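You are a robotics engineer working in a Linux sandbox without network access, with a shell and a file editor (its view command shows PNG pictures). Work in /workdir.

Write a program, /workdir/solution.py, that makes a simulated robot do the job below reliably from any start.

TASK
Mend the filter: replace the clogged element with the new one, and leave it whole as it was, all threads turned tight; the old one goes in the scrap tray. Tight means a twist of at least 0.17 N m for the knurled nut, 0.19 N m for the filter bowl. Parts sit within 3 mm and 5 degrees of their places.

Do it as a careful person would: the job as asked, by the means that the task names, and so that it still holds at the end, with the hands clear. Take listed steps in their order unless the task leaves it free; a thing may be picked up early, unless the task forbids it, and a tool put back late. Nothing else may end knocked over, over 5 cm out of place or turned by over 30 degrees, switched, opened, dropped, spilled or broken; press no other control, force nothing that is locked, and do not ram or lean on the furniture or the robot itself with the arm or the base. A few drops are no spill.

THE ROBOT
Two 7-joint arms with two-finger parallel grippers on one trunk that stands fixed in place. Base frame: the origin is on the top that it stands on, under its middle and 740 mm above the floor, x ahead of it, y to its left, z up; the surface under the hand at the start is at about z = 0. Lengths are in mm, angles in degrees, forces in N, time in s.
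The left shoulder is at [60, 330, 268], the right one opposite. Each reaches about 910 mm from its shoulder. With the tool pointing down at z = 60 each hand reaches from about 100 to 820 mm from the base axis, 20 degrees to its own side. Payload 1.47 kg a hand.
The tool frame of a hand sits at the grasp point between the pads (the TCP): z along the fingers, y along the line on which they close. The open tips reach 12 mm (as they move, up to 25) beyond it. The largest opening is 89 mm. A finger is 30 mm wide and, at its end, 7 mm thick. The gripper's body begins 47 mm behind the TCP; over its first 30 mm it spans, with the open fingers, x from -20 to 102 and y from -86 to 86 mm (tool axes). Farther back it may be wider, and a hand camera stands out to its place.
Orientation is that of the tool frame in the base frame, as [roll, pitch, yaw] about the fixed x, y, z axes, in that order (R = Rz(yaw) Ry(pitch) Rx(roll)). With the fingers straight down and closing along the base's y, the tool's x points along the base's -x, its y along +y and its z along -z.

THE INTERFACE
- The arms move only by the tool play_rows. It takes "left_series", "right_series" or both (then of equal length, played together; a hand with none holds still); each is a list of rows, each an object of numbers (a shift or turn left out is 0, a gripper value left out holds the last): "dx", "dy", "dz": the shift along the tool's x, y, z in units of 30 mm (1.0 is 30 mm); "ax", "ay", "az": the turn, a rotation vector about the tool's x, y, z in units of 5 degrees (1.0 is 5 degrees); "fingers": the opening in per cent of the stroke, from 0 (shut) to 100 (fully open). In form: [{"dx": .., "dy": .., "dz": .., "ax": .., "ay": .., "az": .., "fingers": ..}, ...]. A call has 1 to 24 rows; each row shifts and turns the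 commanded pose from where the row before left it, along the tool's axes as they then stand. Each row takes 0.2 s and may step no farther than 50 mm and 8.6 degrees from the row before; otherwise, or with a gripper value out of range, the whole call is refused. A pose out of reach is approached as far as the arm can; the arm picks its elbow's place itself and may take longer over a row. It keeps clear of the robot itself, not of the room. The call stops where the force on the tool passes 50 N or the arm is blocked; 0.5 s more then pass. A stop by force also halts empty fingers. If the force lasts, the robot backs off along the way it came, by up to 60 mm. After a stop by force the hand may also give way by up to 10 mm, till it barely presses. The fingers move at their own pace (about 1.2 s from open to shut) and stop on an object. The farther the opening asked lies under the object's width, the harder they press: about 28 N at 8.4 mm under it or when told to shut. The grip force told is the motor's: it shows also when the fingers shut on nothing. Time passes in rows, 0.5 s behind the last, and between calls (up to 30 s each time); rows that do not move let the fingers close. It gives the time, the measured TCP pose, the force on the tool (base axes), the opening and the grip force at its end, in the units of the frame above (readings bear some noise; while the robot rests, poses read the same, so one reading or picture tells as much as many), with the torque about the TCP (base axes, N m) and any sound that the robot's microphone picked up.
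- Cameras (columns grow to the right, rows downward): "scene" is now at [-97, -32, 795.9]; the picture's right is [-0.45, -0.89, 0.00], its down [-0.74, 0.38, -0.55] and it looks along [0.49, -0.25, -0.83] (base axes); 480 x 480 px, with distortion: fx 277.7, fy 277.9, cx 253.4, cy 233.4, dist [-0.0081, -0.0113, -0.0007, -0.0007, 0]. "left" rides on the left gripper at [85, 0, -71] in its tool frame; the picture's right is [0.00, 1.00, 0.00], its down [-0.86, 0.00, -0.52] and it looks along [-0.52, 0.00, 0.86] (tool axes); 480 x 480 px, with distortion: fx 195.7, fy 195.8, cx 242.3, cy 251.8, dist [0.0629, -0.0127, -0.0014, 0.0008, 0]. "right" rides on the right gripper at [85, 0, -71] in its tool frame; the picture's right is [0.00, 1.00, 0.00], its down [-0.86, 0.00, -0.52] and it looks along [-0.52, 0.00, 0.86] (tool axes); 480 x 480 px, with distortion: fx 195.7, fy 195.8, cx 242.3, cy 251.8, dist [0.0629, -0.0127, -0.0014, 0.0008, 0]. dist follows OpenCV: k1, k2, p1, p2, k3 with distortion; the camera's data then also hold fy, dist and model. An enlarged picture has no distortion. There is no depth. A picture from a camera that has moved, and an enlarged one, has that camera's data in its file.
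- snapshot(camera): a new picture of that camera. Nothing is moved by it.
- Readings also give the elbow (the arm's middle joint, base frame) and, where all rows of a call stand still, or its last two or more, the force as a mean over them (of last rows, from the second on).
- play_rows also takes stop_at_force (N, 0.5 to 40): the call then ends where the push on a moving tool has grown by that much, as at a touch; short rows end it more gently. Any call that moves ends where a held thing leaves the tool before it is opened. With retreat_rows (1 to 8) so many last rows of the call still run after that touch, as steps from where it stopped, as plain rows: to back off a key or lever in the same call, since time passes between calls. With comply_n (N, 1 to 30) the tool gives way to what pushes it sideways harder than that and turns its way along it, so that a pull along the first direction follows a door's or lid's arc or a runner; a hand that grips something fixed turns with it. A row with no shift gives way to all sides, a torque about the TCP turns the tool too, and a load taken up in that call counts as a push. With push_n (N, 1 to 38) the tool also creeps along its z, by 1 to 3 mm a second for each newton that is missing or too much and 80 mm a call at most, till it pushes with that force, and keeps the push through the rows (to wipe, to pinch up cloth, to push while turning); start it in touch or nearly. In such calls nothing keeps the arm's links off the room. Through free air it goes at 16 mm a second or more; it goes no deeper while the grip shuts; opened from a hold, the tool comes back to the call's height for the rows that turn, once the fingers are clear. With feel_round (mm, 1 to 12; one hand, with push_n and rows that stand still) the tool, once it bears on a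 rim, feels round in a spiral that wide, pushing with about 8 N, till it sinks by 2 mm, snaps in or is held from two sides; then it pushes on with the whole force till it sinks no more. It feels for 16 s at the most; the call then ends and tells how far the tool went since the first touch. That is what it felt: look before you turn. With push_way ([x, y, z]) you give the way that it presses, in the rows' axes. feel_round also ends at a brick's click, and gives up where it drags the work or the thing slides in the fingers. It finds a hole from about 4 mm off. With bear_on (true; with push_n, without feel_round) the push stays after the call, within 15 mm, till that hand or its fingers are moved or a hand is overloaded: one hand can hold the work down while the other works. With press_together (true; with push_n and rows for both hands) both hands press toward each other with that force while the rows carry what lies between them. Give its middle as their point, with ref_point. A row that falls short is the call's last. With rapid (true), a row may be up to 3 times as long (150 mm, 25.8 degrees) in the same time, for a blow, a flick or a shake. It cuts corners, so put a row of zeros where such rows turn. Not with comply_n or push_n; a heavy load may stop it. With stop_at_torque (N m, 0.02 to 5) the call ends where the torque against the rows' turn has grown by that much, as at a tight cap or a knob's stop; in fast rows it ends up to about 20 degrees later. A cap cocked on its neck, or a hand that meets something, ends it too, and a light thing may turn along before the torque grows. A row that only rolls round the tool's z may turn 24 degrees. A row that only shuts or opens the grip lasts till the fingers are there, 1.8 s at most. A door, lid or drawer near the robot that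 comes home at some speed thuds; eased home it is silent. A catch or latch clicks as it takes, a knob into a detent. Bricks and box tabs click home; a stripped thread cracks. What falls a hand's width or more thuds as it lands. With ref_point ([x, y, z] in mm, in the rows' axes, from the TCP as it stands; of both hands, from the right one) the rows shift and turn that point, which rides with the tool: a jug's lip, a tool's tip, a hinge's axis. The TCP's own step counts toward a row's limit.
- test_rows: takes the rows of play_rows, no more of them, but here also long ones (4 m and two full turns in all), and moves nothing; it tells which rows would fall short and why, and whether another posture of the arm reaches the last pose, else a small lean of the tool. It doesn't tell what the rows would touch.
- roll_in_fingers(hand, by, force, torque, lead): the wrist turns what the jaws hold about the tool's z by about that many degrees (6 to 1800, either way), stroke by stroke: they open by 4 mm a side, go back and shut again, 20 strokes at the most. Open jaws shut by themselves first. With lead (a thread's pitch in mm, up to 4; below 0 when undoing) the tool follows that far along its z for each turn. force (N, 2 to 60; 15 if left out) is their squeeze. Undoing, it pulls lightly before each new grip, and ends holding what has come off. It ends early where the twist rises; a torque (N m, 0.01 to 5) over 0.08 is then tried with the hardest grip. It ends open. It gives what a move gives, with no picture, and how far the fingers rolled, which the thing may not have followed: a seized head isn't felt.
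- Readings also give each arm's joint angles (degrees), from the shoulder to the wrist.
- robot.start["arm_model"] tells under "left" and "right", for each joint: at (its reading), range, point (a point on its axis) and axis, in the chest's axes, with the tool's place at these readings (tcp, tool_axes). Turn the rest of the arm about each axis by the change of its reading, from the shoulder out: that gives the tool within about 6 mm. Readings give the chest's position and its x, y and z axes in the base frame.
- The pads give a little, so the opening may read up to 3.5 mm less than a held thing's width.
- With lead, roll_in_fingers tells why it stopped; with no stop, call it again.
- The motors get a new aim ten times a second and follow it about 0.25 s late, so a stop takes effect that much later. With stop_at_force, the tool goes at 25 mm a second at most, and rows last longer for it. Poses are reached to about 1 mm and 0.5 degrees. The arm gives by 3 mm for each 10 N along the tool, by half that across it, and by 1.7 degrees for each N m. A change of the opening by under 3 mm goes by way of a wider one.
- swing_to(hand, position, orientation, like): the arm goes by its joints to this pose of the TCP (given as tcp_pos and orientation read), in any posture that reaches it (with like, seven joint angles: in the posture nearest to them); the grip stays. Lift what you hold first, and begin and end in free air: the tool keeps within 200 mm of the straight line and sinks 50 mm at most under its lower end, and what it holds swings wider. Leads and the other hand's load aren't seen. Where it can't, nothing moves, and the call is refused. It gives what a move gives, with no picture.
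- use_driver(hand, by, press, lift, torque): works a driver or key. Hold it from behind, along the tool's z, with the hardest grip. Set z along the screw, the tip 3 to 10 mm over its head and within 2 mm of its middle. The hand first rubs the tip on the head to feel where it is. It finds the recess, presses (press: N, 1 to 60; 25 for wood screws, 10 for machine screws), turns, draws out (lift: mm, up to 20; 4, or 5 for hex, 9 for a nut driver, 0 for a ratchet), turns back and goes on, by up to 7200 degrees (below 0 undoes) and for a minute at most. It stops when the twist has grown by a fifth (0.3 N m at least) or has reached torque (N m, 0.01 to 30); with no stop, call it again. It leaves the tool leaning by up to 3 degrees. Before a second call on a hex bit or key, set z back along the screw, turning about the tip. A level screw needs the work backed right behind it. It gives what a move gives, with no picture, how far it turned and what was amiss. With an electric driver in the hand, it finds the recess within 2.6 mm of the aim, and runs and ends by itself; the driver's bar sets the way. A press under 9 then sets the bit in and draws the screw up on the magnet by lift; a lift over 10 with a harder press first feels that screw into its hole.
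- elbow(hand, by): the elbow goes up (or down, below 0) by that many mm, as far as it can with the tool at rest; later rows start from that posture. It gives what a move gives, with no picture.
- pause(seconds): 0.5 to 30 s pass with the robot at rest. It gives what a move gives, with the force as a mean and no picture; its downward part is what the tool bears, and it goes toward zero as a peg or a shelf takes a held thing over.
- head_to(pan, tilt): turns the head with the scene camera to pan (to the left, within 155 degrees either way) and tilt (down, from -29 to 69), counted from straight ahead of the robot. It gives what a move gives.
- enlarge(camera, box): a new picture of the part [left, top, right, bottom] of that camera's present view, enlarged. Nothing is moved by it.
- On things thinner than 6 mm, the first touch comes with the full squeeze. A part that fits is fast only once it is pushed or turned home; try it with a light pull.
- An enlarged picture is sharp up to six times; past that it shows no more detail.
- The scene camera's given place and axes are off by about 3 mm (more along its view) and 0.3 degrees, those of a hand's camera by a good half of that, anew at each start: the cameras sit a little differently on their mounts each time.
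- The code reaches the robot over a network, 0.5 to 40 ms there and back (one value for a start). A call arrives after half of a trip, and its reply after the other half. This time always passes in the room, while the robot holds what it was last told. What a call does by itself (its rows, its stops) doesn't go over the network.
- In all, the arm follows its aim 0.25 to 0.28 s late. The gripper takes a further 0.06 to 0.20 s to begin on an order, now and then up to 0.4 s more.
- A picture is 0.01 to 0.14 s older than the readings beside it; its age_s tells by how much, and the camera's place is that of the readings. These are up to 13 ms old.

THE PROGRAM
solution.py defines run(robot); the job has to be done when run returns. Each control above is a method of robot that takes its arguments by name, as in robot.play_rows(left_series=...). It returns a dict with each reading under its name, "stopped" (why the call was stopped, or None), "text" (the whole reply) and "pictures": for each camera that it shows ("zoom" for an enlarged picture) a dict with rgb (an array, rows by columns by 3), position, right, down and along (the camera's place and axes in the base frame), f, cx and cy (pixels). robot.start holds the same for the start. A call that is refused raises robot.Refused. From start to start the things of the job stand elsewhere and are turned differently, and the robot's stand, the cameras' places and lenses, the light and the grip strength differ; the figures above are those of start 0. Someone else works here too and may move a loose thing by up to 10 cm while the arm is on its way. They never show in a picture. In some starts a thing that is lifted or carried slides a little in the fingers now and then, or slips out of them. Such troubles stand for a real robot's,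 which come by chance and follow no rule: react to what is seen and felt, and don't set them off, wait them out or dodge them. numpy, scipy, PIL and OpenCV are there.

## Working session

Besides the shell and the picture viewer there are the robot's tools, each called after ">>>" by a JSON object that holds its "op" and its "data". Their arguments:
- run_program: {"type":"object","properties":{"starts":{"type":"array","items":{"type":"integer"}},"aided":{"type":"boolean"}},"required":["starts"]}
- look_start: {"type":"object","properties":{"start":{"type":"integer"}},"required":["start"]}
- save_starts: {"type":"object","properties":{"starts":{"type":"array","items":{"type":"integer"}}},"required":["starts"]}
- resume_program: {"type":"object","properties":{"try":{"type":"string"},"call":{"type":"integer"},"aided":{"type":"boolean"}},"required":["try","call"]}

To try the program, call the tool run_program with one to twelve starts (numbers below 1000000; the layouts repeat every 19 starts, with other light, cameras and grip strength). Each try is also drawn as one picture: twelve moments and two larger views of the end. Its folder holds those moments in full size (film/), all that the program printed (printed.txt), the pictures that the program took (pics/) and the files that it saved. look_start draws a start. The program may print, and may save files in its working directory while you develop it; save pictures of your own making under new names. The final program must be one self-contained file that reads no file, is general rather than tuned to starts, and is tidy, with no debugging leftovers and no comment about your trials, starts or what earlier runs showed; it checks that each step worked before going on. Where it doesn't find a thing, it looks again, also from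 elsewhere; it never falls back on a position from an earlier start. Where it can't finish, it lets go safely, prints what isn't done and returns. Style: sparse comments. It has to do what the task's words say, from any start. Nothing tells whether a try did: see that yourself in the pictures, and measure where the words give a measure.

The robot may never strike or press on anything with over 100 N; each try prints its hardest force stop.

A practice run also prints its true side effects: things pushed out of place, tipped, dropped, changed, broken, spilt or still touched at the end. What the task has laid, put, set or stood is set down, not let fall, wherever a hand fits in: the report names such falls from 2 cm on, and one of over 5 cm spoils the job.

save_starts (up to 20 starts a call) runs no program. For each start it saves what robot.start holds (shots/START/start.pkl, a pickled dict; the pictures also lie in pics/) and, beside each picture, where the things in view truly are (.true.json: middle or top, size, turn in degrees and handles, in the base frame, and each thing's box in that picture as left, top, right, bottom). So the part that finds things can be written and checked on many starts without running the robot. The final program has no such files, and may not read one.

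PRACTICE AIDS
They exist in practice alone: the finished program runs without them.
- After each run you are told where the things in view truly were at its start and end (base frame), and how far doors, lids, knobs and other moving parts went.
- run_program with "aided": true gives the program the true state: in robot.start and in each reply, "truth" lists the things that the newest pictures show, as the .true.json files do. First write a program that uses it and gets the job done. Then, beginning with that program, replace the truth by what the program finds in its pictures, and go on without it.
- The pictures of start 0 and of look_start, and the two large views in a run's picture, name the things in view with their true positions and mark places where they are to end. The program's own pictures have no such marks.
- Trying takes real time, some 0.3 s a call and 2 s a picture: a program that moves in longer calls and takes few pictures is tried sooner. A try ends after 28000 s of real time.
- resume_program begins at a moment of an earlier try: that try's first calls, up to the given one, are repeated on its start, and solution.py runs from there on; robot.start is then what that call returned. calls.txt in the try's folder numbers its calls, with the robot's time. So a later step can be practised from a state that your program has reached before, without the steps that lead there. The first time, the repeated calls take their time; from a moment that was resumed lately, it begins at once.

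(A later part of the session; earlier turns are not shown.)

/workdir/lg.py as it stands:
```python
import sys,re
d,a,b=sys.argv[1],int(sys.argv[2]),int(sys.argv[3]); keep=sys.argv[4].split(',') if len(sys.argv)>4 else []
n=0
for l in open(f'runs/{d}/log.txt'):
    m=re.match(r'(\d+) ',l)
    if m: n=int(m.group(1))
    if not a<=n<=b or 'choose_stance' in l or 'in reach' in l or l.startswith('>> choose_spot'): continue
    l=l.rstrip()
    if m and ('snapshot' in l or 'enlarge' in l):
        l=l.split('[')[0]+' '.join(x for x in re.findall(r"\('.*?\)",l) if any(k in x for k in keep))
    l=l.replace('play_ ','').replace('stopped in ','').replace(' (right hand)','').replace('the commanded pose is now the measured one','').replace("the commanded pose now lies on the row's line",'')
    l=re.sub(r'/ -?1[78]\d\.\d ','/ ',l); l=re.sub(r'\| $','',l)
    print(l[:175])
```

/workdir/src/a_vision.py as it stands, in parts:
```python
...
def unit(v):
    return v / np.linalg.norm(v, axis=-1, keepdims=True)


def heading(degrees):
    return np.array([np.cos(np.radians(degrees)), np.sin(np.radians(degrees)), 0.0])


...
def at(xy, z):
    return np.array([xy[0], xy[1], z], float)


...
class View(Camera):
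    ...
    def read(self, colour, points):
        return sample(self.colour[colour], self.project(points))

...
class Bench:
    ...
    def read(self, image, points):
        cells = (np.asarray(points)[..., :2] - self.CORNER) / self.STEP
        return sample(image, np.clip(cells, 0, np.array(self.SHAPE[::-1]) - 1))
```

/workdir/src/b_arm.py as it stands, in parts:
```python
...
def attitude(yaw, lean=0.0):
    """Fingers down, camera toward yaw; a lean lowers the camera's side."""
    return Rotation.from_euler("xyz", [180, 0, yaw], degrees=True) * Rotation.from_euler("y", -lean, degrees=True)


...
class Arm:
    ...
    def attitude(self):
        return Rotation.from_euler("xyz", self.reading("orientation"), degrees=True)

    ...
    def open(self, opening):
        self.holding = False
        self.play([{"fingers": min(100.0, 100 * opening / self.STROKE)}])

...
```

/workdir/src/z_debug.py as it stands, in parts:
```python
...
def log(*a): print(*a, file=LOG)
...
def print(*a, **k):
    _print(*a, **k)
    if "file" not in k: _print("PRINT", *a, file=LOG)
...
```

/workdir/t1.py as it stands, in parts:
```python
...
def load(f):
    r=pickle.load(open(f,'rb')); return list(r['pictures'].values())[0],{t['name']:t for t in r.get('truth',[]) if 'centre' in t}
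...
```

>>> {"op": "run_program", "data": {"starts": [1,2,4,5,6,7,9,10,12,13,15,18], "aided": true}}

```text
start 1: the program ran to its end; ended at 366 s after 327 calls; force stops 0; side effects: none; picture: runs/015_start1/film.png
truly, at the start (base frame, mm): new element middle [114.0, -228.0, 25.0], turned 170.0 degrees; blue end disc middle [285.0, -155.0, 89.0], turned -90.0 degrees; knurled nut middle [285.0, -155.0, 101.0], turned -90.0 degrees; filter bowl middle [285.0, -155.0, 77.0], turned -90.0 degrees; clogged element middle [285.0, -155.0, 59.0], turned -90.0 degrees; scrap tray top [275.0, -345.0, 4.0], turned -90.0 degrees; leaflet middle [469.0, -246.0, 133.0], turned -98.0 degrees; scrap tray middle [275.0, -345.0, 15.0], turned -90.0 degrees
truly, at the end (base frame, mm): new element middle [114.0, -228.0, 25.0], turned 170.0 degrees; blue end disc middle [165.0, -84.0, 5.0], turned -151.0 degrees; knurled nut middle [286.0, -16.0, 8.0], turned -13.0 degrees; filter bowl middle [155.0, 34.0, 43.0], turned -76.0 degrees; clogged element middle [278.0, -346.0, 29.0], turned 159.0 degrees; scrap tray top [275.0, -345.0, 4.0], turned -90.0 degrees; scrap tray middle [275.0, -345.0, 15.0], turned -90.0 degrees; leaflet middle [469.0, -246.0, 133.0], turned -98.0 degrees; wiring chart middle [574.0, 515.0, 133.0], turned -90.0 degrees; yellow plug middle [317.0, 249.0, 6.0], turned -180.0 degrees; blue plug middle [281.0, 349.0, 7.0], turned -180.0 degrees
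fit the new element: the arm was stopped on its way (stopped in row 4 (right hand): the arm was blocked (forearm on something outside); the commanded pose is now the measured one); trying again
fit the new element: the arm was stopped on its way (stopped in row 4 (right hand): the arm was blocked (forearm on something outside); the commanded pose is now the measured one); trying again
fit the new element: the arm was stopped on its way (stopped in row 4 (right hand): the arm was blocked (forearm on something outside); the commanded pose is now the measured one); trying again
fit the new element: the arm was stopped on its way (stopped in row 4 (right hand): the arm was blocked (forearm on something outside); the commanded pose is now the measured one); trying again
fit the new element: the arm was stopped on its way (stopped in row 4 (right hand): the arm was blocked (forearm on something outside); the commanded pose is now the measured one); trying again
fit the new element: the arm was stopped on its way (stopped in row 4 (right hand): the arm was blocked (forearm on something outside); the commanded pose is now the measured one); trying again
fit the new element: the arm was stopped on its way (stopped in row 4 (right hand): the arm was blocked (forearm on something outside); the commanded pose is now the measured one); trying again
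fit the new element: the arm was stopped on its way (stopped in row 4 (right hand): the arm was blocked (forearm on something outside); the commanded pose is now the measured one); trying again
fit the new element: the arm was stopped on its way (stopped in row 4 (right hand): the arm was blocked (forearm on something outside); the commanded pose is now the measured one); trying again
fit the new element: the arm was stopped on its way (stopped in row 4 (right hand): the arm was blocked (forearm on something outside); the commanded pose is now the measured one); trying again
Stopped: too many tries. Not done: fit the new element; fit the blue end disc; fit the knurled nut; fit the filter bowl.
t 365.7 calls 327 elbow -445.1 maxF 13 cpu 14

start 2: the program ran to its end; ended at 254 s after 188 calls; force stops 0; side effects: filter disc is still touched; picture: runs/015_start2/film.png
truly, at the start (base frame, mm): new element middle [88.0, -164.0, 25.0], turned 98.0 degrees; blue end disc middle [285.0, -155.0, 89.0], turned -90.0 degrees; knurled nut middle [285.0, -155.0, 101.0], turned -90.0 degrees; filter bowl middle [285.0, -155.0, 77.0], turned -90.0 degrees; clogged element middle [285.0, -155.0, 59.0], turned -90.0 degrees; scrap tray top [275.0, -345.0, 4.0], turned -90.0 degrees; leaflet middle [506.0, -111.0, 133.0], turned -97.0 degrees; scrap tray middle [275.0, -345.0, 15.0], turned -90.0 degrees
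truly, at the end (base frame, mm): new element middle [88.0, -164.0, 25.0], turned 98.0 degrees; blue end disc middle [166.0, -85.0, 240.0], turned -151.0 degrees; knurled nut middle [286.0, -14.0, 8.0], turned -7.0 degrees; filter bowl middle [154.0, 34.0, 43.0], turned -76.0 degrees; clogged element middle [285.0, -155.0, 59.0], turned -90.0 degrees; scrap tray top [275.0, -345.0, 4.0], turned -90.0 degrees; leaflet middle [506.0, -111.0, 133.0], turned -97.0 degrees; scrap tray middle [275.0, -345.0, 15.0], turned -90.0 degrees; wiring chart middle [574.0, 515.0, 133.0], turned -90.0 degrees; green plug middle [177.0, 271.0, 6.0], turned 180.0 degrees; yellow plug middle [317.0, 249.0, 6.0], turned -180.0 degrees; blue plug middle [281.0, 349.0, 7.0], turned -180.0 degrees
take off the blue end disc: something is in the way of the blue end disc; trying again
Stopped: a place is out of the arm's reach. Not done: take off the blue end disc; put the clogged element in the scrap tray; fit the new element; fit the blue end disc; fit the knurled nut; fit the filter bowl.
t 254.2 calls 188 elbow -305.7 maxF 13 cpu 10

start 4: the program ran to its end; ended at 579 s after 406 calls; force stops 0; side effects: filter bowl is still touched; pressed on wally- with the arm or base; picture: runs/015_start4/film.png
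truly, at the start (base frame, mm): new element middle [264.0, -64.0, 25.0], turned -146.0 degrees; blue end disc middle [335.0, -205.0, 89.0], turned -90.0 degrees; knurled nut middle [335.0, -205.0, 101.0], turned -90.0 degrees; filter bowl middle [335.0, -205.0, 77.0], turned -90.0 degrees; clogged element middle [335.0, -205.0, 59.0], turned -90.0 degrees; scrap tray top [325.0, -395.0, 4.0], turned -90.0 degrees; scrap tray middle [325.0, -395.0, 15.0], turned -90.0 degrees; leaflet middle [511.0, -258.0, 133.0], turned -88.0 degrees
truly, at the end (base frame, mm): new element middle [335.0, -204.0, 59.0], turned 177.0 degrees; blue end disc middle [335.0, -205.0, 88.0], turned -40.0 degrees; knurled nut middle [335.0, -205.0, 100.0], turned -16.0 degrees; filter bowl middle [328.0, -189.0, 185.0], turned -15.0 degrees; clogged element middle [327.0, -394.0, 29.0], turned -168.0 degrees; scrap tray top [325.0, -395.0, 4.0], turned -90.0 degrees; leaflet middle [511.0, -258.0, 133.0], turned -88.0 degrees; scrap tray middle [325.0, -395.0, 15.0], turned -90.0 degrees; blue plug middle [331.0, 299.0, 7.0], turned -180.0 degrees; wiring chart middle [624.0, 465.0, 133.0], turned -90.0 degrees; yellow plug middle [367.0, 199.0, 6.0], turned -180.0 degrees; purple plug middle [296.0, 251.0, 7.0], turned -180.0 degrees; red plug middle [262.0, 281.0, 6.0], turned 180.0 degrees
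 arm was blocked (upper arm on something outside); the commanded pose is now the measured one); trying again
fit the filter bowl: the arm was stopped on its way (stopped in row 2 (right hand): the arm was blocked (upper arm on something outside); the commanded pose is now the measured one); trying again
fit the filter bowl: the arm was stopped on its way (stopped in row 2 (right hand): the arm was blocked (upper arm on something outside); the commanded pose is now the measured one); trying again
fit the filter bowl: the arm was stopped on its way (stopped in row 2 (right hand): the arm was blocked (upper arm on something outside); the commanded pose is now the measured one); trying again
fit the filter bowl: the arm was stopped on its way (stopped in row 2 (right hand): the arm was blocked (upper arm on something outside); the commanded pose is now the measured one); trying again
fit the filter bowl: the arm was stopped on its way (stopped in row 1 (right hand): the arm was blocked (upper arm on something outside); the commanded pose is now the measured one); trying again
fit the filter bowl: the arm was stopped on its way (stopped in row 1 (right hand): the arm was blocked (upper arm on something outside); the commanded pose is now the measured one); trying again
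fit the filter bowl: the arm was stopped on its way (stopped in row 1 (right hand): the arm was blocked (upper arm on something outside); the commanded pose is now the measured one); trying again
fit the filter bowl: the arm was stopped on its way (stopped in row 1 (right hand): the arm was blocked (upper arm on something outside); the commanded pose is now the measured one); trying again
Stopped: too many tries. Not done: fit the filter bowl.
Traceback (most recent call last):
  File "solution.py", line 1156, in run
    _run(spy)
    ~~~~^^^^^
  File "solution.py", line 1100, in run
    job.withdraw()
    ~~~~~~~~~~~~^^
  File "solution.py", line 1077, in withdraw
    self.rise(260.0)
    ~~~~~~~~~^^^^^^^
  File "solution.py", line 833, in rise
    self.arm.go(at(self.arm.aim, z), step=20.0)
    ~~~~~~~~~~~^^^^^^^^^^^^^^^^^^^^^^^^^^^^^^^^
  File "solution.py", line 481, in go
    raise Setback(f"the arm was stopped on its way ({self.reply['stopped'] or 'out of reach'})")
<run_path>.Setback: the arm was stopped on its way (stopped in row 3 (right hand): the arm was blocked (upper arm on something outside); the commanded pose is now the measured one)

t 578.5 calls 406 elbow -523.9 maxF 10 cpu 15

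start 5: the program ran to its end; ended at 719 s after 531 calls; force stops 0; side effects: filter bowl is still touched; pressed on wally- with the arm or base; picture: runs/015_start5/film.png
truly, at the start (base frame, mm): new element middle [192.0, -104.0, 25.0], turned -103.0 degrees; blue end disc middle [285.0, -155.0, 89.0], turned -90.0 degrees; knurled nut middle [285.0, -155.0, 101.0], turned -90.0 degrees; filter bowl middle [285.0, -155.0, 77.0], turned -90.0 degrees; clogged element middle [285.0, -155.0, 59.0], turned -90.0 degrees; scrap tray top [275.0, -345.0, 4.0], turned -90.0 degrees; leaflet middle [516.0, -230.0, 133.0], turned -102.0 degrees; scrap tray middle [275.0, -345.0, 15.0], turned -90.0 degrees; yellow plug middle [317.0, 249.0, 6.0], turned -180.0 degrees
truly, at the end (base frame, mm): new element middle [285.0, -154.0, 59.0], turned 175.0 degrees; blue end disc middle [285.0, -155.0, 88.0], turned -89.0 degrees; knurled nut middle [285.0, -155.0, 100.0], turned -15.0 degrees; filter bowl middle [281.0, -65.0, 234.0], turned -20.0 degrees; clogged element middle [279.0, -345.0, 29.0], turned -131.0 degrees; scrap tray top [275.0, -345.0, 4.0], turned -90.0 degrees; leaflet middle [516.0, -230.0, 133.0], turned -102.0 degrees; scrap tray middle [275.0, -345.0, 15.0], turned -90.0 degrees; yellow plug middle [317.0, 249.0, 6.0], turned -180.0 degrees; green plug middle [177.0, 271.0, 6.0], turned 180.0 degrees; wiring chart middle [574.0, 515.0, 133.0], turned -90.0 degrees; blue plug middle [281.0, 349.0, 7.0], turned -180.0 degrees; purple plug middle [246.0, 301.0, 7.0], turned -180.0 degrees
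fit the blue end disc: the blue end disc doesn't go on; trying again
fit the blue end disc: the blue end disc doesn't go on; trying again
knurled nut: twist 0.30 N m
fit the filter bowl: the arm was stopped on its way (stopped in row 6 (right hand): the arm was blocked (upper arm on something outside); the commanded pose is now the measured one); trying again
fit the filter bowl: the arm was stopped on its way (stopped in row 2 (right hand): the arm was blocked (upper arm on something outside); the commanded pose is now the measured one); trying again
fit the filter bowl: the arm was stopped on its way (stopped in row 2 (right hand): the arm was blocked (upper arm on something outside); the commanded pose is now the measured one); trying again
fit the filter bowl: the arm was stopped on its way (stopped in row 2 (right hand): the arm was blocked (upper arm on something outside); the commanded pose is now the measured one); trying again
fit the filter bowl: the arm was stopped on its way (stopped in row 2 (right hand): the arm was blocked (upper arm on something outside); the commanded pose is now the measured one); trying again
fit the filter bowl: the arm was stopped on its way (stopped in row 3 (right hand): the arm was blocked (upper arm on something outside); the commanded pose is now the measured one); trying again
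fit the filter bowl: the arm was stopped on its way (stopped in row 2 (right hand): the arm was blocked (upper arm on something outside); the commanded pose is now the measured one); trying again
fit the filter bowl: the arm was stopped on its way (stopped in row 2 (right hand): the arm was blocked (upper arm on something outside); the commanded pose is now the measured one); trying again
fit the filter bowl: the arm was stopped on its way (stopped in row 2 (right hand): the arm was blocked (upper arm on something outside); the commanded pose is now the measured one); trying again
fit the filter bowl: the arm was stopped on its way (stopped in row 2 (right hand): the arm was blocked (upper arm on something outside); the commanded pose is now the measured one); trying again
Stopped: too many tries. Not done: fit the filter bowl.
t 719.4 calls 531 elbow -478.8 maxF 9 cpu 15

start 6: the program ran to its end; ended at 553 s after 413 calls; force stops 0; side effects: filter bowl is still touched; picture: runs/015_start6/film.png
truly, at the start (base frame, mm): new element middle [278.0, -61.0, 25.0], turned -157.0 degrees; blue end disc middle [335.0, -205.0, 89.0], turned -90.0 degrees; knurled nut middle [335.0, -205.0, 101.0], turned -90.0 degrees; filter bowl middle [335.0, -205.0, 77.0], turned -90.0 degrees; clogged element middle [335.0, -205.0, 59.0], turned -90.0 degrees; scrap tray top [325.0, -395.0, 4.0], turned -90.0 degrees; scrap tray middle [325.0, -395.0, 15.0], turned -90.0 degrees; leaflet middle [511.0, -239.0, 133.0], turned -88.0 degrees; yellow plug middle [367.0, 199.0, 6.0], turned -180.0 degrees
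truly, at the end (base frame, mm): new element middle [335.0, -205.0, 59.0], turned 146.0 degrees; blue end disc middle [335.0, -204.0, 88.0], turned -92.0 degrees; knurled nut middle [335.0, -205.0, 100.0], turned -9.0 degrees; filter bowl middle [328.0, -191.0, 166.0], turned 0.0 degrees; clogged element middle [327.0, -396.0, 29.0], turned -158.0 degrees; scrap tray top [325.0, -395.0, 4.0], turned -90.0 degrees; leaflet middle [511.0, -239.0, 133.0], turned -88.0 degrees; scrap tray middle [325.0, -395.0, 15.0], turned -90.0 degrees; blue plug middle [331.0, 299.0, 7.0], turned -180.0 degrees; yellow plug middle [367.0, 199.0, 6.0], turned -180.0 degrees; wiring chart middle [624.0, 465.0, 133.0], turned -90.0 degrees; purple plug middle [296.0, 251.0, 7.0], turned -180.0 degrees; red plug middle [262.0, 281.0, 6.0], turned 180.0 degrees
topped in row 8 (right hand): the arm was blocked (upper arm on something outside); the commanded pose is now the measured one); trying again
fit the filter bowl: the arm was stopped on its way (stopped in row 3 (right hand): the arm was blocked (upper arm on something outside); the commanded pose is now the measured one); trying again
fit the filter bowl: the arm was stopped on its way (stopped in row 2 (right hand): the arm was blocked (upper arm on something outside); the commanded pose is now the measured one); trying again
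fit the filter bowl: the arm was stopped on its way (stopped in row 2 (right hand): the arm was blocked (upper arm on something outside); the commanded pose is now the measured one); trying again
fit the filter bowl: the arm was stopped on its way (stopped in row 1 (right hand): the arm was blocked (upper arm on something outside); the commanded pose is now the measured one); trying again
fit the filter bowl: the arm was stopped on its way (stopped in row 1 (right hand): the arm was blocked (upper arm on something outside); the commanded pose is now the measured one); trying again
fit the filter bowl: the arm was stopped on its way (stopped in row 1 (right hand): the arm was blocked (upper arm on something outside); the commanded pose is now the measured one); trying again
fit the filter bowl: the arm was stopped on its way (stopped in row 1 (right hand): the arm was blocked (upper arm on something outside); the commanded pose is now the measured one); trying again
fit the filter bowl: the arm was stopped on its way (stopped in row 1 (right hand): the arm was blocked (upper arm on something outside); the commanded pose is now the measured one); trying again
Stopped: too many tries. Not done: fit the filter bowl.
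Traceback (most recent call last):
  File "solution.py", line 1156, in run
    _run(spy)
    ~~~~^^^^^
  File "solution.py", line 1100, in run
    job.withdraw()
    ~~~~~~~~~~~~^^
  File "solution.py", line 1077, in withdraw
    self.rise(260.0)
    ~~~~~~~~~^^^^^^^
  File "solution.py", line 833, in rise
    self.arm.go(at(self.arm.aim, z), step=20.0)
    ~~~~~~~~~~~^^^^^^^^^^^^^^^^^^^^^^^^^^^^^^^^
  File "solution.py", line 481, in go
    raise Setback(f"the arm was stopped on its way ({self.reply['stopped'] or 'out of reach'})")
<run_path>.Setback: the arm was stopped on its way (stopped in row 2 (right hand): the arm was blocked; the commanded pose is now the measured one)

t 552.9 calls 413 elbow -523.3 maxF 12 cpu 15

start 7: the program ran to its end; ended at 257 s after 190 calls; force stops 0; side effects: filter disc is still touched; picture: runs/015_start7/film.png
truly, at the start (base frame, mm): new element middle [343.0, -74.0, 25.0], turned -64.0 degrees; blue end disc middle [285.0, -155.0, 89.0], turned -90.0 degrees; knurled nut middle [285.0, -155.0, 101.0], turned -90.0 degrees; filter bowl middle [285.0, -155.0, 77.0], turned -90.0 degrees; clogged element middle [285.0, -155.0, 59.0], turned -90.0 degrees; scrap tray top [275.0, -345.0, 4.0], turned -90.0 degrees; scrap tray middle [275.0, -345.0, 15.0], turned -90.0 degrees; leaflet middle [532.0, -282.0, 133.0], turned -96.0 degrees
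truly, at the end (base frame, mm): new element middle [343.0, -74.0, 25.0], turned -64.0 degrees; blue end disc middle [166.0, -84.0, 240.0], turned -151.0 degrees; knurled nut middle [274.0, -16.0, 8.0], turned -6.0 degrees; filter bowl middle [153.0, 33.0, 43.0], turned -77.0 degrees; clogged element middle [285.0, -155.0, 59.0], turned -90.0 degrees; scrap tray top [275.0, -345.0, 4.0], turned -90.0 degrees; scrap tray middle [275.0, -345.0, 15.0], turned -90.0 degrees; wiring chart middle [574.0, 515.0, 133.0], turned -90.0 degrees; green plug middle [177.0, 271.0, 6.0], turned 180.0 degrees; yellow plug middle [317.0, 249.0, 6.0], turned -180.0 degrees; blue plug middle [281.0, 349.0, 7.0], turned -180.0 degrees; leaflet middle [532.0, -282.0, 133.0], turned -96.0 degrees
take off the blue end disc: something is in the way of the blue end disc; trying again
Stopped: a place is out of the arm's reach. Not done: take off the blue end disc; put the clogged element in the scrap tray; fit the new element; fit the blue end disc; fit the knurled nut; fit the filter bowl.
t 257.2 calls 190 elbow -309.3 maxF 9 cpu 9

start 9: the program ran to its end; ended at 268 s after 187 calls; force stops 0; side effects: pressed on wally- with the arm or base; picture: runs/015_start9/film.png
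truly, at the start (base frame, mm): new element middle [188.0, -321.0, 25.0], turned -176.0 degrees; blue end disc middle [335.0, -205.0, 89.0], turned -90.0 degrees; knurled nut middle [335.0, -205.0, 101.0], turned -90.0 degrees; filter bowl middle [335.0, -205.0, 77.0], turned -90.0 degrees; clogged element middle [335.0, -205.0, 59.0], turned -90.0 degrees; scrap tray top [325.0, -395.0, 4.0], turned -90.0 degrees; scrap tray middle [325.0, -395.0, 15.0], turned -90.0 degrees; leaflet middle [586.0, -303.0, 133.0], turned -86.0 degrees
truly, at the end (base frame, mm): new element middle [188.0, -321.0, 25.0], turned -176.0 degrees; blue end disc middle [335.0, -205.0, 89.0], turned -90.0 degrees; knurled nut middle [335.0, -64.0, 8.0], turned 3.0 degrees; filter bowl middle [205.0, -15.0, 43.0], turned -74.0 degrees; clogged element middle [335.0, -205.0, 59.0], turned -90.0 degrees; scrap tray top [325.0, -395.0, 4.0], turned -90.0 degrees; scrap tray middle [325.0, -395.0, 15.0], turned -90.0 degrees; leaflet middle [586.0, -303.0, 133.0], turned -86.0 degrees; blue plug middle [331.0, 299.0, 7.0], turned -180.0 degrees; wiring chart middle [624.0, 465.0, 133.0], turned -90.0 degrees; yellow plug middle [367.0, 199.0, 6.0], turned -180.0 degrees; purple plug middle [296.0, 251.0, 7.0], turned -180.0 degrees; red plug middle [262.0, 281.0, 6.0], turned 180.0 degrees
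take off the blue end disc: the arm was stopped on its way (stopped in row 7 (right hand): the arm was blocked (forearm on something outside); the commanded pose is now the measured one); trying again
take off the blue end disc: the arm was stopped in a swing; trying again
take off the blue end disc: the arm was stopped in a swing; trying again
take off the blue end disc: the arm was stopped in a swing; trying again
take off the blue end disc: the arm was stopped in a swing; trying again
take off the blue end disc: the arm was stopped on its way (stopped in row 1 (right hand): the arm was blocked (forearm on something outside); the commanded pose is now the measured one); trying again
take off the blue end disc: the arm was stopped in a swing; trying again
take off the blue end disc: the arm was stopped in a swing; trying again
take off the blue end disc: the arm was stopped in a swing; trying again
take off the blue end disc: the arm was stopped in a swing; trying again
Stopped: too many tries. Not done: take off the blue end disc; put the clogged element in the scrap tray; fit the new element; fit the blue end disc; fit the knurled nut; fit the filter bowl.
Traceback (most recent call last):
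  File "solution.py", line 1156, in run
    _run(spy)
    ~~~~^^^^^
  File "solution.py", line 1100, in run
    job.withdraw()
    ~~~~~~~~~~~~^^
  File "solution.py", line 1077, in withdraw
    self.rise(260.0)
    ~~~~~~~~~^^^^^^^
  File "solution.py", line 833, in rise
    self.arm.go(at(self.arm.aim, z), step=20.0)
    ~~~~~~~~~~~^^^^^^^^^^^^^^^^^^^^^^^^^^^^^^^^
  File "solution.py", line 481, in go
    raise Setback(f"the arm was stopped on its way ({self.reply['stopped'] or 'out of reach'})")
<run_path>.Setback: the arm was stopped on its way (stopped in row 2 (right hand): the arm was blocked (forearm on something outside); the commanded pose is now the measured one)

t 267.9 calls 187 elbow -493.1 maxF 12 cpu 9

start 10: the program ran to its end; ended at 391 s after 300 calls; force stops 0; side effects: filter nut is still touched; picture: runs/015_start10/film.png
truly, at the start (base frame, mm): new element middle [191.0, 5.0, 25.0], turned -139.0 degrees; blue end disc middle [285.0, -155.0, 89.0], turned -90.0 degrees; knurled nut middle [285.0, -155.0, 101.0], turned -90.0 degrees; filter bowl middle [285.0, -155.0, 77.0], turned -90.0 degrees; clogged element middle [285.0, -155.0, 59.0], turned -90.0 degrees; scrap tray top [275.0, -345.0, 4.0], turned -90.0 degrees; scrap tray middle [275.0, -345.0, 15.0], turned -90.0 degrees; leaflet middle [540.0, -142.0, 133.0], turned -92.0 degrees
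truly, at the end (base frame, mm): new element middle [285.0, -154.0, 59.0], turned 100.0 degrees; blue end disc middle [285.0, -154.0, 89.0], turned -90.0 degrees; knurled nut middle [255.0, -125.0, 160.0], turned 52.0 degrees; filter bowl middle [295.0, 75.0, 43.0], turned -94.0 degrees; clogged element middle [279.0, -344.0, 29.0], turned -132.0 degrees; scrap tray top [275.0, -345.0, 4.0], turned -90.0 degrees; scrap tray middle [275.0, -345.0, 15.0], turned -90.0 degrees; leaflet middle [540.0, -142.0, 133.0], turned -92.0 degrees; yellow plug middle [317.0, 249.0, 6.0], turned -180.0 degrees; wiring chart middle [574.0, 515.0, 133.0], turned -90.0 degrees; green plug middle [177.0, 271.0, 6.0], turned 180.0 degrees; blue plug middle [281.0, 349.0, 7.0], turned -180.0 degrees
per arm on something outside); the commanded pose is now the measured one); trying again
fit the knurled nut: the arm was stopped on its way (stopped in row 2 (right hand): the arm was blocked (upper arm on something outside); the commanded pose is now the measured one); trying again
fit the knurled nut: the arm was stopped on its way (stopped in row 2 (right hand): the arm was blocked (upper arm on something outside); the commanded pose is now the measured one); trying again
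fit the knurled nut: the arm was stopped on its way (stopped in row 2 (right hand): the arm was blocked (upper arm on something outside); the commanded pose is now the measured one); trying again
fit the knurled nut: the arm was stopped on its way (stopped in row 2 (right hand): the arm was blocked (upper arm on something outside); the commanded pose is now the measured one); trying again
fit the knurled nut: the arm was stopped on its way (stopped in row 2 (right hand): the arm was blocked (upper arm on something outside); the commanded pose is now the measured one); trying again
fit the knurled nut: the arm was stopped on its way (stopped in row 2 (right hand): the arm was blocked (upper arm on something outside); the commanded pose is now the measured one); trying again
fit the knurled nut: the arm was stopped on its way (stopped in row 2 (right hand): the arm was blocked (upper arm on something outside); the commanded pose is now the measured one); trying again
fit the knurled nut: the arm was stopped on its way (stopped in row 2 (right hand): the arm was blocked (upper arm on something outside); the commanded pose is now the measured one); trying again
Stopped: too many tries. Not done: fit the knurled nut; fit the filter bowl.
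Traceback (most recent call last):
  File "solution.py", line 1156, in run
    _run(spy)
    ~~~~^^^^^
  File "solution.py", line 1100, in run
    job.withdraw()
    ~~~~~~~~~~~~^^
  File "solution.py", line 1077, in withdraw
    self.rise(260.0)
    ~~~~~~~~~^^^^^^^
  File "solution.py", line 833, in rise
    self.arm.go(at(self.arm.aim, z), step=20.0)
    ~~~~~~~~~~~^^^^^^^^^^^^^^^^^^^^^^^^^^^^^^^^
  File "solution.py", line 481, in go
    raise Setback(f"the arm was stopped on its way ({self.reply['stopped'] or 'out of reach'})")
<run_path>.Setback: the arm was stopped on its way (stopped in row 4 (right hand): the arm was blocked (upper arm on something outside); the commanded pose is now the measured one)

t 391.2 calls 300 elbow -475.2 maxF 6 cpu 11

start 12: the program ran to its end; ended at 895 s after 650 calls; force stops 0; side effects: none; picture: runs/015_start12/film.png
truly, at the start (base frame, mm): new element middle [311.0, -62.0, 25.0], turned 92.0 degrees; blue end disc middle [335.0, -305.0, 89.0], turned -90.0 degrees; knurled nut middle [335.0, -305.0, 101.0], turned -90.0 degrees; filter bowl middle [335.0, -305.0, 77.0], turned -90.0 degrees; clogged element middle [335.0, -305.0, 59.0], turned -90.0 degrees; scrap tray top [325.0, -495.0, 4.0], turned -90.0 degrees; leaflet middle [555.0, -328.0, 133.0], turned -77.0 degrees; scrap tray middle [325.0, -495.0, 15.0], turned -90.0 degrees; yellow plug middle [367.0, 99.0, 6.0], turned -180.0 degrees; purple plug middle [296.0, 151.0, 7.0], turned -180.0 degrees; green plug middle [227.0, 121.0, 6.0], turned 180.0 degrees; blue plug middle [331.0, 199.0, 7.0], turned -180.0 degrees; red plug middle [262.0, 181.0, 6.0], turned 180.0 degrees
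truly, at the end (base frame, mm): new element middle [335.0, -305.0, 59.0], turned 49.0 degrees; blue end disc middle [335.0, -306.0, 88.0], turned -80.0 degrees; knurled nut middle [335.0, -305.0, 100.0], turned -156.0 degrees; filter bowl middle [335.0, -305.0, 77.0], turned -12.0 degrees; clogged element middle [328.0, -496.0, 29.0], turned -127.0 degrees; scrap tray top [325.0, -495.0, 4.0], turned -90.0 degrees; leaflet middle [555.0, -328.0, 133.0], turned -77.0 degrees; scrap tray middle [325.0, -495.0, 15.0], turned -90.0 degrees; wiring chart middle [624.0, 365.0, 133.0], turned -90.0 degrees; blue plug middle [331.0, 199.0, 7.0], turned -180.0 degrees
fit the blue end disc: the blue end disc doesn't go on; trying again
fit the blue end disc: the blue end disc doesn't go on; trying again
fit the blue end disc: the blue end disc doesn't go on; trying again
knurled nut: twist 0.31 N m
filter bowl: twist 0.36 N m
The filter is mended.
t 895.4 calls 650 elbow -367.4 maxF 13 cpu 17

start 13: the program ran to its end; ended at 684 s after 493 calls; force stops 0; side effects: none; picture: runs/015_start13/film.png
truly, at the start (base frame, mm): new element middle [174.0, -181.0, 25.0], turned -166.0 degrees; blue end disc middle [285.0, -155.0, 89.0], turned -90.0 degrees; knurled nut middle [285.0, -155.0, 101.0], turned -90.0 degrees; filter bowl middle [285.0, -155.0, 77.0], turned -90.0 degrees; clogged element middle [285.0, -155.0, 59.0], turned -90.0 degrees; scrap tray top [275.0, -345.0, 4.0], turned -90.0 degrees; scrap tray middle [275.0, -345.0, 15.0], turned -90.0 degrees; leaflet middle [515.0, -187.0, 133.0], turned -104.0 degrees
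truly, at the end (base frame, mm): new element middle [286.0, -155.0, 59.0], turned 73.0 degrees; blue end disc middle [285.0, -155.0, 88.0], turned -90.0 degrees; knurled nut middle [285.0, -155.0, 100.0], turned -20.0 degrees; filter bowl middle [285.0, -155.0, 77.0], turned -12.0 degrees; clogged element middle [280.0, -345.0, 29.0], turned -131.0 degrees; scrap tray top [275.0, -345.0, 4.0], turned -90.0 degrees; leaflet middle [515.0, -187.0, 133.0], turned -104.0 degrees; scrap tray middle [275.0, -345.0, 15.0], turned -90.0 degrees; wiring chart middle [574.0, 515.0, 133.0], turned -90.0 degrees; yellow plug middle [317.0, 249.0, 6.0], turned -180.0 degrees; blue plug middle [281.0, 349.0, 7.0], turned -180.0 degrees
fit the new element: the new element isn't where it was; trying again
fit the knurled nut: the knurled nut doesn't go on; trying again
knurled nut: twist 0.36 N m
filter bowl: twist 1.12 N m
The filter is mended.
t 684.4 calls 493 elbow -442.8 maxF 8 cpu 15

start 15: the program ran to its end; ended at 252 s after 187 calls; force stops 0; side effects: filter disc is still touched; picture: runs/015_start15/film.png
truly, at the start (base frame, mm): new element middle [222.0, -243.0, 25.0], turned 54.0 degrees; blue end disc middle [285.0, -155.0, 89.0], turned -90.0 degrees; knurled nut middle [285.0, -155.0, 101.0], turned -90.0 degrees; filter bowl middle [285.0, -155.0, 77.0], turned -90.0 degrees; clogged element middle [285.0, -155.0, 59.0], turned -90.0 degrees; scrap tray top [275.0, -345.0, 4.0], turned -90.0 degrees; leaflet middle [491.0, -113.0, 133.0], turned -99.0 degrees; scrap tray middle [275.0, -345.0, 15.0], turned -90.0 degrees
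truly, at the end (base frame, mm): new element middle [222.0, -243.0, 25.0], turned 54.0 degrees; blue end disc middle [165.0, -87.0, 239.0], turned -151.0 degrees; knurled nut middle [285.0, -15.0, 8.0], turned -7.0 degrees; filter bowl middle [155.0, 34.0, 43.0], turned -76.0 degrees; clogged element middle [285.0, -155.0, 59.0], turned -90.0 degrees; scrap tray top [275.0, -345.0, 4.0], turned -90.0 degrees; leaflet middle [491.0, -113.0, 133.0], turned -99.0 degrees; scrap tray middle [275.0, -345.0, 15.0], turned -90.0 degrees; wiring chart middle [574.0, 515.0, 133.0], turned -90.0 degrees; yellow plug middle [317.0, 249.0, 6.0], turned -180.0 degrees; green plug middle [177.0, 271.0, 6.0], turned 180.0 degrees; blue plug middle [281.0, 349.0, 7.0], turned -180.0 degrees; purple plug middle [246.0, 301.0, 7.0], turned -180.0 degrees
take off the blue end disc: something is in the way of the blue end disc; trying again
Stopped: a place is out of the arm's reach. Not done: take off the blue end disc; put the clogged element in the scrap tray; fit the new element; fit the blue end disc; fit the knurled nut; fit the filter bowl.
t 252.2 calls 187 elbow -307.0 maxF 8 cpu 7

start 18: the program ran to its end; ended at 298 s after 213 calls; force stops 0; side effects: filter old is still touched; picture: runs/015_start18/film.png
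truly, at the start (base frame, mm): new element middle [107.0, -35.0, 25.0], turned 30.0 degrees; blue end disc middle [235.0, -155.0, 89.0], turned -90.0 degrees; knurled nut middle [235.0, -155.0, 101.0], turned -90.0 degrees; filter bowl middle [235.0, -155.0, 77.0], turned -90.0 degrees; clogged element middle [235.0, -155.0, 59.0], turned -90.0 degrees; scrap tray top [225.0, -345.0, 4.0], turned -90.0 degrees; leaflet middle [453.0, -253.0, 133.0], turned -79.0 degrees; scrap tray middle [225.0, -345.0, 15.0], turned -90.0 degrees
truly, at the end (base frame, mm): new element middle [107.0, -35.0, 25.0], turned 30.0 degrees; blue end disc middle [195.0, -15.0, 5.0], turned 172.0 degrees; knurled nut middle [326.0, 6.0, 8.0], turned -73.0 degrees; filter bowl middle [225.0, 75.0, 43.0], turned -92.0 degrees; clogged element middle [217.0, -355.0, 114.0], turned -142.0 degrees; scrap tray top [225.0, -345.0, 4.0], turned -90.0 degrees; scrap tray middle [225.0, -345.0, 15.0], turned -90.0 degrees; leaflet middle [453.0, -253.0, 133.0], turned -79.0 degrees; wiring chart middle [524.0, 515.0, 133.0], turned -90.0 degrees; yellow plug middle [267.0, 249.0, 6.0], turned -180.0 degrees
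(forearm on something outside); the commanded pose is now the measured one); trying again
put the clogged element in the scrap tray: the arm was stopped on its way (stopped in row 2 (right hand): the arm was blocked; the commanded pose is now the measured one); trying again
put the clogged element in the scrap tray: the arm was stopped on its way (stopped in row 2 (right hand): the arm was blocked (forearm on something outside); the commanded pose is now the measured one); trying again
put the clogged element in the scrap tray: the arm was stopped on its way (stopped in row 2 (right hand): the arm was blocked (forearm on something outside); the commanded pose is now the measured one); trying again
put the clogged element in the scrap tray: the arm was stopped on its way (stopped in row 2 (right hand): the arm was blocked (forearm on something outside); the commanded pose is now the measured one); trying again
put the clogged element in the scrap tray: the arm was stopped on its way (stopped in row 2 (right hand): the arm was blocked (forearm on something outside); the commanded pose is now the measured one); trying again
put the clogged element in the scrap tray: the arm was stopped on its way (stopped in row 2 (right hand): the arm was blocked (forearm on something outside); the commanded pose is now the measured one); trying again
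put the clogged element in the scrap tray: the arm was stopped on its way (stopped in row 2 (right hand): the arm was blocked (forearm on something outside); the commanded pose is now the measured one); trying again
Stopped: too many tries. Not done: put the clogged element in the scrap tray; fit the new element; fit the blue end disc; fit the knurled nut; fit the filter bowl.
Traceback (most recent call last):
  File "solution.py", line 1156, in run
    _run(spy)
    ~~~~^^^^^
  File "solution.py", line 1100, in run
    job.withdraw()
    ~~~~~~~~~~~~^^
  File "solution.py", line 1077, in withdraw
    self.rise(260.0)
    ~~~~~~~~~^^^^^^^
  File "solution.py", line 833, in rise
    self.arm.go(at(self.arm.aim, z), step=20.0)
    ~~~~~~~~~~~^^^^^^^^^^^^^^^^^^^^^^^^^^^^^^^^
  File "solution.py", line 481, in go
    raise Setback(f"the arm was stopped on its way ({self.reply['stopped'] or 'out of reach'})")
<run_path>.Setback: the arm was stopped on its way (stopped in row 2 (right hand): the arm was blocked (forearm on something outside); the commanded pose is now the measured one)

t 298.3 calls 213 elbow -428.1 maxF 13 cpu 11
```

```bash
cd /workdir; cat > post.py <<'E'
import sys,re,math
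d,a,b=sys.argv[1],int(sys.argv[2]),int(sys.argv[3])
for l in open(f'runs/{d}/log.txt'):
    m=re.match(r'(\d+) (play_|pause|swing) (\S+) (\d+) (\S+) (\S+) (\S+) / (\S+) (\S+) (\S+) .* J1 (\S+) el (\S+) \|(.*)',l)
    if m and a<=int(m.group(1))<=b:
        x,y,z=map(float,m.groups()[4:7]); az=math.degrees(math.atan2(y+330,x-60)); r=math.hypot(x-60,y+330)
        print(m.group(1),m.group(2)[:2],'n',m.group(4),'az %.0f r %.0f z %.0f w %.0f p %.0f'%(az,r,z,(az-float(m.group(10))+180)%360-180,float(m.group(9))),'J1',m.group(11),'el',m.group(12),m.group(13)[28:70])
E
grep -m1 -B1 "^PRINT" runs/015_start{4,9,1,18,2}/log.txt | grep -o "^runs[^ ]* \|^runs.*txt-[0-9]*" ; python post.py 015_start9 163 172; echo; python post.py 015_start4 383 394; echo;  python post.py 015_start1 203 218; echo; python post.py 015_start2 176 186
```

```text
runs/015_start4/log.txt-360 
runs/015_start4/log.txt:PRINT 
runs/015_start9/log.txt-169 
runs/015_start9/log.txt:PRINT 
runs/015_start1/log.txt-227 
runs/015_start1/log.txt:PRINT 
runs/015_start18/log.txt-203 
runs/015_start18/log.txt:PRINT 
runs/015_start2/log.txt-184 
runs/015_start2/log.txt:PRINT 
163 pl n 4 az 44 r 383 z 83 w -20 p 0 J1 -32.2 el -274.3 
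164 pl n 9 az 44 r 382 z 38 w -20 p 0 J1 -23.7 el -324.1 
165 pl n 16 az 44 r 383 z 28 w -20 p 0 J1 -19.7 el -324.2 d): the force on the tool changed by as mu
166 pl n 1 az 44 r 383 z 28 w -20 p 0 J1 -19.7 el -324.2 
167 pl n 3 az 44 r 383 z 51 w -20 p 0 J1 -28.6 el -324.1 
168 pl n 5 az 44 r 382 z 147 w -20 p 0 J1 -71.4 el -397.3 
169 pl n 7 az 25 r 304 z 146 w 9 p 0 J1 -108.3 el -479.3 d): the arm was blocked (forearm on someth
170 pl n 1 az 25 r 302 z 146 w 10 p -0 J1 -109.3 el -482.8 nk or arm so far: 31 N stops so far: 1
171 sw n 0 az 24 r 303 z 150 w 9 p -0 J1 -110.6 el -477.2 rm was blocked (forearm on something outsi
172 pl n 1 az 25 r 302 z 146 w 10 p 0 J1 -110.2 el -479.1 nk or arm so far: 126 N stops so far: 2

384 pl n 3 az 36 r 312 z 190 w -66 p 0 J1 -47.9 el -520.2 d): the arm was blocked (upper arm on some
386 pl n 1 az 36 r 312 z 191 w -66 p 0 J1 -47.8 el -523.9 nk or arm so far: 82 N stops so far: 2
387 pl n 2 az 34 r 310 z 190 w -70 p 1 J1 -47.7 el -520.0 d): the arm was blocked (upper arm on some
389 pl n 1 az 34 r 310 z 191 w -70 p 1 J1 -48.7 el -522.8 nk or arm so far: 82 N stops so far: 3
390 pl n 2 az 33 r 309 z 191 w -73 p 1 J1 -47.0 el -515.2 d): the arm was blocked (upper arm on some
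392 pl n 2 az 31 r 308 z 190 w -77 p 1 J1 -46.8 el -513.0 d): the arm was blocked (upper arm on some
394 pl n 1 az 31 r 308 z 192 w -77 p 1 J1 -47.8 el -517.4 nk or arm so far: 157 N stops so far: 5

203 pl n 7 az -4 r 229 z 250 w -0 p 0 J1 -40.1 el -166.1 
206 pl n 11 az -4 r 218 z 173 w 80 p 0 J1 -52.3 el -100.7 
207 sw n 0 az -4 r 218 z 173 w 80 p -0 J1 -26.7 el -214.9 
209 pl n 4 az -4 r 218 z 110 w 80 p 1 J1 -25.1 el -226.9 
210 pl n 9 az -5 r 218 z 67 w 79 p 1 J1 -24.4 el -246.3 
211 pl n 16 az -4 r 219 z 55 w 80 p 1 J1 -24.4 el -256.6 nd): the force on the tool changed by as m
212 pl n 1 az -4 r 219 z 55 w 80 p 1 J1 -24.4 el -256.6 
213 pl n 3 az -4 r 216 z 90 w 80 p 1 J1 -24.3 el -234.5 
214 pl n 3 az -4 r 218 z 147 w 80 p 1 J1 -25.8 el -223.8 
215 pl n 10 az 31 r 230 z 180 w 38 p 0 J1 6.5 el -334.9 
216 sw n 0 az 31 r 230 z 181 w 38 p 0 J1 -16.2 el -228.4 
217 pl n 9 az 63 r 241 z 210 w -0 p 0 J1 13.4 el -354.9 
218 sw n 0 az 63 r 241 z 211 w -0 p -0 J1 -8.1 el -253.4 

176 pl n 1 az 38 r 284 z 147 w 10 p 0 J1 -27.7 el -174.0 
177 pl n 8 az 67 r 266 z 148 w 100 p -0 J1 -8.9 el -240.0 
178 sw n 0 az 67 r 266 z 148 w 100 p 0 J1 -19.3 el -193.4 
179 pl n 2 az 77 r 279 z 147 w 110 p 0 J1 -7.8 el -245.3 
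181 pl n 2 az 67 r 266 z 148 w 101 p 0 J1 -13.7 el -215.5 
183 pl n 4 az 67 r 268 z 79 w 100 p 0 J1 -8.0 el -239.3 
184 pl n 9 az 67 r 268 z 79 w 100 p 0 J1 -8.0 el -239.3 pproached as far as the arm can: row 1 (ro
```

```bash
cd /workdir && grep "^18[3-7] " runs/015_start2/log.txt | cut -c100-520; python post.py 015_start18 199 203; python post.py 015_start1 219 227;  grep -c thud runs/015_*/log.txt | tr '\n' ' '; grep -h -c "slipped" runs/015_*/log.txt | tr '\n' ' '
```

```text
 -239.3 | 
239.3 |  right hand out of reach, approached as far as the arm can: row 1 (row 1: the arm would meet the robot's body; short by 4.0 mm and 0.0 degrees)
 by 21.0 mm and 15.0 degrees; another posture of the arm reaches the last pose)
 by 40.0 mm and 27.0 degrees; another posture of the arm reaches the last pose)
 by 10.0 mm and 4.0 degrees; another posture of the arm reaches the last pose)
200 pl n 3 az -5 r 170 z 172 w 9 p 0 J1 -34.4 el -157.1 
202 pl n 4 az -5 r 172 z 110 w 10 p 1 J1 -23.8 el -204.6 
203 pl n 9 az -6 r 171 z 95 w 9 p 1 J1 15.9 el -427.9 d): the arm was blocked (forearm on someth
219 sw n 0 az 63 r 240 z 210 w -0 p -0 J1 -17.8 el -203.7 
227 pl n 4 az 61 r 130 z 150 w -1 p 9 J1 26.5 el -429.8 d): the arm was blocked (forearm on someth
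runs/015_start1/log.txt:0 runs/015_start10/log.txt:0 runs/015_start12/log.txt:0 runs/015_start13/log.txt:0 runs/015_start15/log.txt:0 runs/015_start18/log.txt:0 runs/015_start2/log.txt:0 runs/015_start4/log.txt:0 runs/015_start5/log.txt:0 runs/015_start6/log.txt:0 runs/015_start7/log.txt:0 runs/015_start9/log.txt:0 0 0 0 0 0 0 0 0 0 0 0 0 
```

```bash
cd /workdir && n=$(awk '/>> lower_on blue/{f=1} f&&/^[0-9]+ /{print $1; exit}' runs/015_start12/log.txt); python lg.py 015_start12 $((n-9)) $((n+9)) blue,new | grep -v "^>>" | cut -c1-130 | sed 's/Tz.*el [-0-9.]*//'; grep "   axis" runs/015_start12/log.txt;  grep -A3 "isn't where" runs/015_start13/log.txt | cut -c1-100; grep -B4 "isn't where" runs/015_start13/log.txt | cut -c1-100
```

```text
249 enlarge ('new e', [335.0, -305.0, 59.0], 0) ('blue ', [396.0, -86.0, 5.0], 0)
   fit blue end disc [396.  -85.9   4.5] [  0.   0. 100.] 0.86
250 331.2 2 395.1 -86.6 36.2 / 0.1 26.0 F -0.3 -0.2 0.3  |
251 331.9 1 396.1 -86.3 36.1 / 0.1 26.0 F 0.0 0.7 -0.3  |
252 333.0 3 396.8 -84.9 27.0 / 0.1 26.0 F -0.6 -0.2 -0.4  |
253 334.9 1 396.5 -84.9 26.9 / 0.1 26.0 F -0.4 -0.2 0.1  |
   hold [-0.8  0.  26.9] 0.1
254 enlarge ('new e', [335.0, -305.0, 59.0], 0) ('blue ', [395.0, -85.0, 5.0], 0)
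   fit blue end disc [395.8 -85.1   4.4] [ -2.  -1. 100.] 0.81
   hold [-0.8  0.  26.9] 0.1 mid [395.7 -85.2   4.5] True
255 337.0 7 395.9 -83.9 149.6 / 0.1 26.0 F -0.6 0.0 -0.2  |
257 339.1 8 337.9 -305.8 147.8 / 0.3 -4.8 F -0.9 0.3 0.1  |
258 enlarge ('new e', [335.0, -305.0, 59.0], 0) ('blue ', [337.0, -306.0, 125.0], 0)
   fit blue end disc [ 337.1 -305.7  124.6] [ -1.  -0. 100.] 0.82
   hold [-0.8  0.  26.9] 0.1 mid [ 337.  -305.7  125.4] True
259 340.1 1 337.6 -305.2 142.2 / 0.1 -4.9 F 0.1 0.3 -0.4  |
260 340.9 1 337.3 -303.8 135.2 / 0.0 -4.8 F 0.4 0.7 -1.1  |
261 341.6 1 336.3 -305.6 135.2 / -0.1 -4.9 F 0.7 -0.5 -0.7  |
262 343.9 24 336.5 -306.8 128.9 / -0.1 -4.8 F -0.5 0.9 0.4  | row 9: the force on the tool 
263 345.2 21 336.7 -306.8 128.9 / -0.1 -4.8 F 0.0 0.3 0.3  | row 4: the force on the tool ch
264 345.9 1 337.7 -307.0 135.2 / -0.1 -4.9 F 0.5 0.9 0.5  |
265 346.7 1 338.3 -305.8 135.5 / -0.1 -4.8 F 0.0 -0.4 0.4  |
266 348.6 24 337.3 -305.4 128.6 / 0.0 -4.8 F -0.8 0.1 -0.4  | row 7: the force on the tool ch
267 349.8 20 337.4 -305.4 128.6 / -0.1 -4.8 F -0.4 -0.1 0.8  | row 4: the force on the tool
   axis [ 335.4 -305.5] mount [ 0.9  1.5 -1.4]
PRINT fit the new element: the new element isn't where it was; trying again
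>> pick_up new element
>> locate new element
218 play_ 297.5 3 173.7 -181.1 146.5 / 179.8 0.0 132.8 F 0.6 0.3 0.1 Tz 0.0 o 57.9 0.1 J1 31.5 el -4
215 swing 294.0 0 173.9 -180.5 146.5 / 179.9 0.1 132.9 F 0.3 -0.6 -0.7 Tz 0.01 o 57.9 0.1 J1 -14.9 e
216 play_ 296.1 3 174.4 -179.8 96.2 / -180.0 0.0 132.8 F 0.2 0.6 -0.1 Tz 0.05 o 57.9 0.1 J1 33.7 el 
217 enlarge [('new e', [172.0, -130.0, 25.0], 0), ('blue ', [315.0, -14.0, 5.0], 0), ('knurl', [174.
   fit new element [ 166.7 -175.5   25. ] [  0.   0. 100.] 0.05
PRINT fit the new element: the new element isn't where it was; trying again
```

```bash
cd /workdir && cat > k2.py <<'E'
import pickle,re,sys,numpy as np
exec(open('src/a_vision.py').read()); exec(open('src/b_arm.py').read())
np.set_printoptions(precision=1,suppress=True,linewidth=170)
D=pickle.load(open('shots/0/start.pkl','rb')); M=D['arm_model']['right']
A0=np.array(M['at']); P=np.array(M['point'])+[0,0,268]; AX=unit(np.array(M['axis'])); T0=np.array(M['tcp'])+[0,0,268]; R0=np.array(M['tool_axes']).T
LO,HI=np.array(M['range']).T
def chain(q):
    R=np.eye(3); t=np.zeros(3); ps=[]; ax=[]
    for a,p,u,x in zip(A0,P,AX,q):
        ps.append(R@p+t); ax.append(R@u)
        J=Rotation.from_rotvec(u*(x-a),degrees=True).as_matrix(); t=t+R@(p-J@p); R=R@J
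    return R@T0+t,R@R0,np.array(ps),np.array(ax)
S=np.array([60,-330,0.])
def tgt(az,r,z,w,lean=0): return at(S+r*heading(az),z),attitude(az-w,lean).as_matrix()
def solve(az,r,z,w,lean,extra,x0=None):
    p,R=tgt(az,r,z,w,lean)
    def f(q):
        a,B,ps,_=chain(q); return np.r_[a-p,100*Rotation.from_matrix(B@R.T).as_rotvec(),extra(q,ps)]
    s=least_squares(f,[az-50,-25,50,125,10,70,w] if x0 is None else x0); return s.x,s.cost
def follow(q,a,b,n=60,W=np.ones(7)):
    q=q.copy()
    for s in np.linspace(a,b,n)[1:]:
        p,R=tgt(*s)
        for _ in range(2):
            t,B,ps,ax=chain(q); J=np.vstack([np.cross(ax,t-ps).T/1000,ax.T])
            e=np.r_[(p-t)/1000,Rotation.from_matrix(R@B.T).as_rotvec()]
            q+=np.degrees(W*(J.T@np.linalg.solve(J*W@J.T+1e-6*np.eye(6),e)))
    return q
if __name__=='__main__':
  for a,j1,b,obs in (((44,383,51,-20,0),-28.6,(44,382,147,-20,0),(-71.4,-397)),((-4,229,250,0,0),-40.1,(-4,218,173,80,0),(-52.3,-100.7)),((-4,218,147,80,1),-25.8,(31,230,180,38,0),(6.5,-335)),((31,230,181,38,0),-16.2,(63,241,210,0,0),(13.4,-355)),((38,284,147,10,0),-27.7,(67,266,148,100,0),(-8.9,-240)),((67,266,148,101,0),-13.7,(67,268,79,100,0),(-8,-239)),((-5,170,172,9,0),-34.4,(-5,172,110,10,1),(-23.8,-204.6)),((-5,172,110,10,1),-23.8,(-6,171,95,9,1),(15.9,-428))):
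    q,c=solve(*a,lambda q,ps:q[0]-j1); q2=follow(q,np.array(a),np.array(b))
    print(q,round(chain(q)[2][3][1]),'->',q2,round(chain(q2)[2][3][1]),obs)
E
python k2.py
```

```text
[-28.6  11.5  70.3 146.2 -21.1  31.6  -4.5] -323 -> [-71.9  22.  117.6 141.2 -24.9  52.1  -0.6] -398 (-71.4, -397)
[-40.1 -58.5  25.4 152.4  21.5  83.9 -24.6] -168 -> [-56.1 -73.   44.  163.2  41.8  85.4  39.5] -86 (-52.3, -100.7)
[-25.8 -53.8  22.  169.3  20.7  64.2  62.2] -222 -> [  6.7 -53.4  22.5 163.4  19.2  68.9  20.4] -334 (6.5, -335)
[-16.2 -65.   40.4 161.3  36.7  79.6   3. ] -228 -> [ 12.7 -63.4  39.  155.8  34.5  82.9 -35.3] -352 (13.4, -355)
[-27.7 -63.6  60.  155.3  52.6  77.5 -33.9] -173 -> [ -9.2 -88.   61.3 155.9  62.7  99.4  45. ] -238 (-8.9, -240)
[-13.7 -95.7  61.1 155.2  65.6 106.9  42.9] -216 -> [ -8.7 -98.5  76.1 160.3  79.7 102.6  43.9] -235 (-8, -239)
[-34.4 -76.   25.6 171.2  24.9  83.9 -16.6] -157 -> [-30.6 -70.4  33.5 179.1  33.1  72.1 -15. ] -172 (-23.8, -204.6)
[-23.8 -67.3  25.3 179.9  25.1  68.4  -8.7] -208 -> [-23.2 -65.3  26.2 181.9  26.5  64.6  -9.1] -211 (15.9, -428)
```

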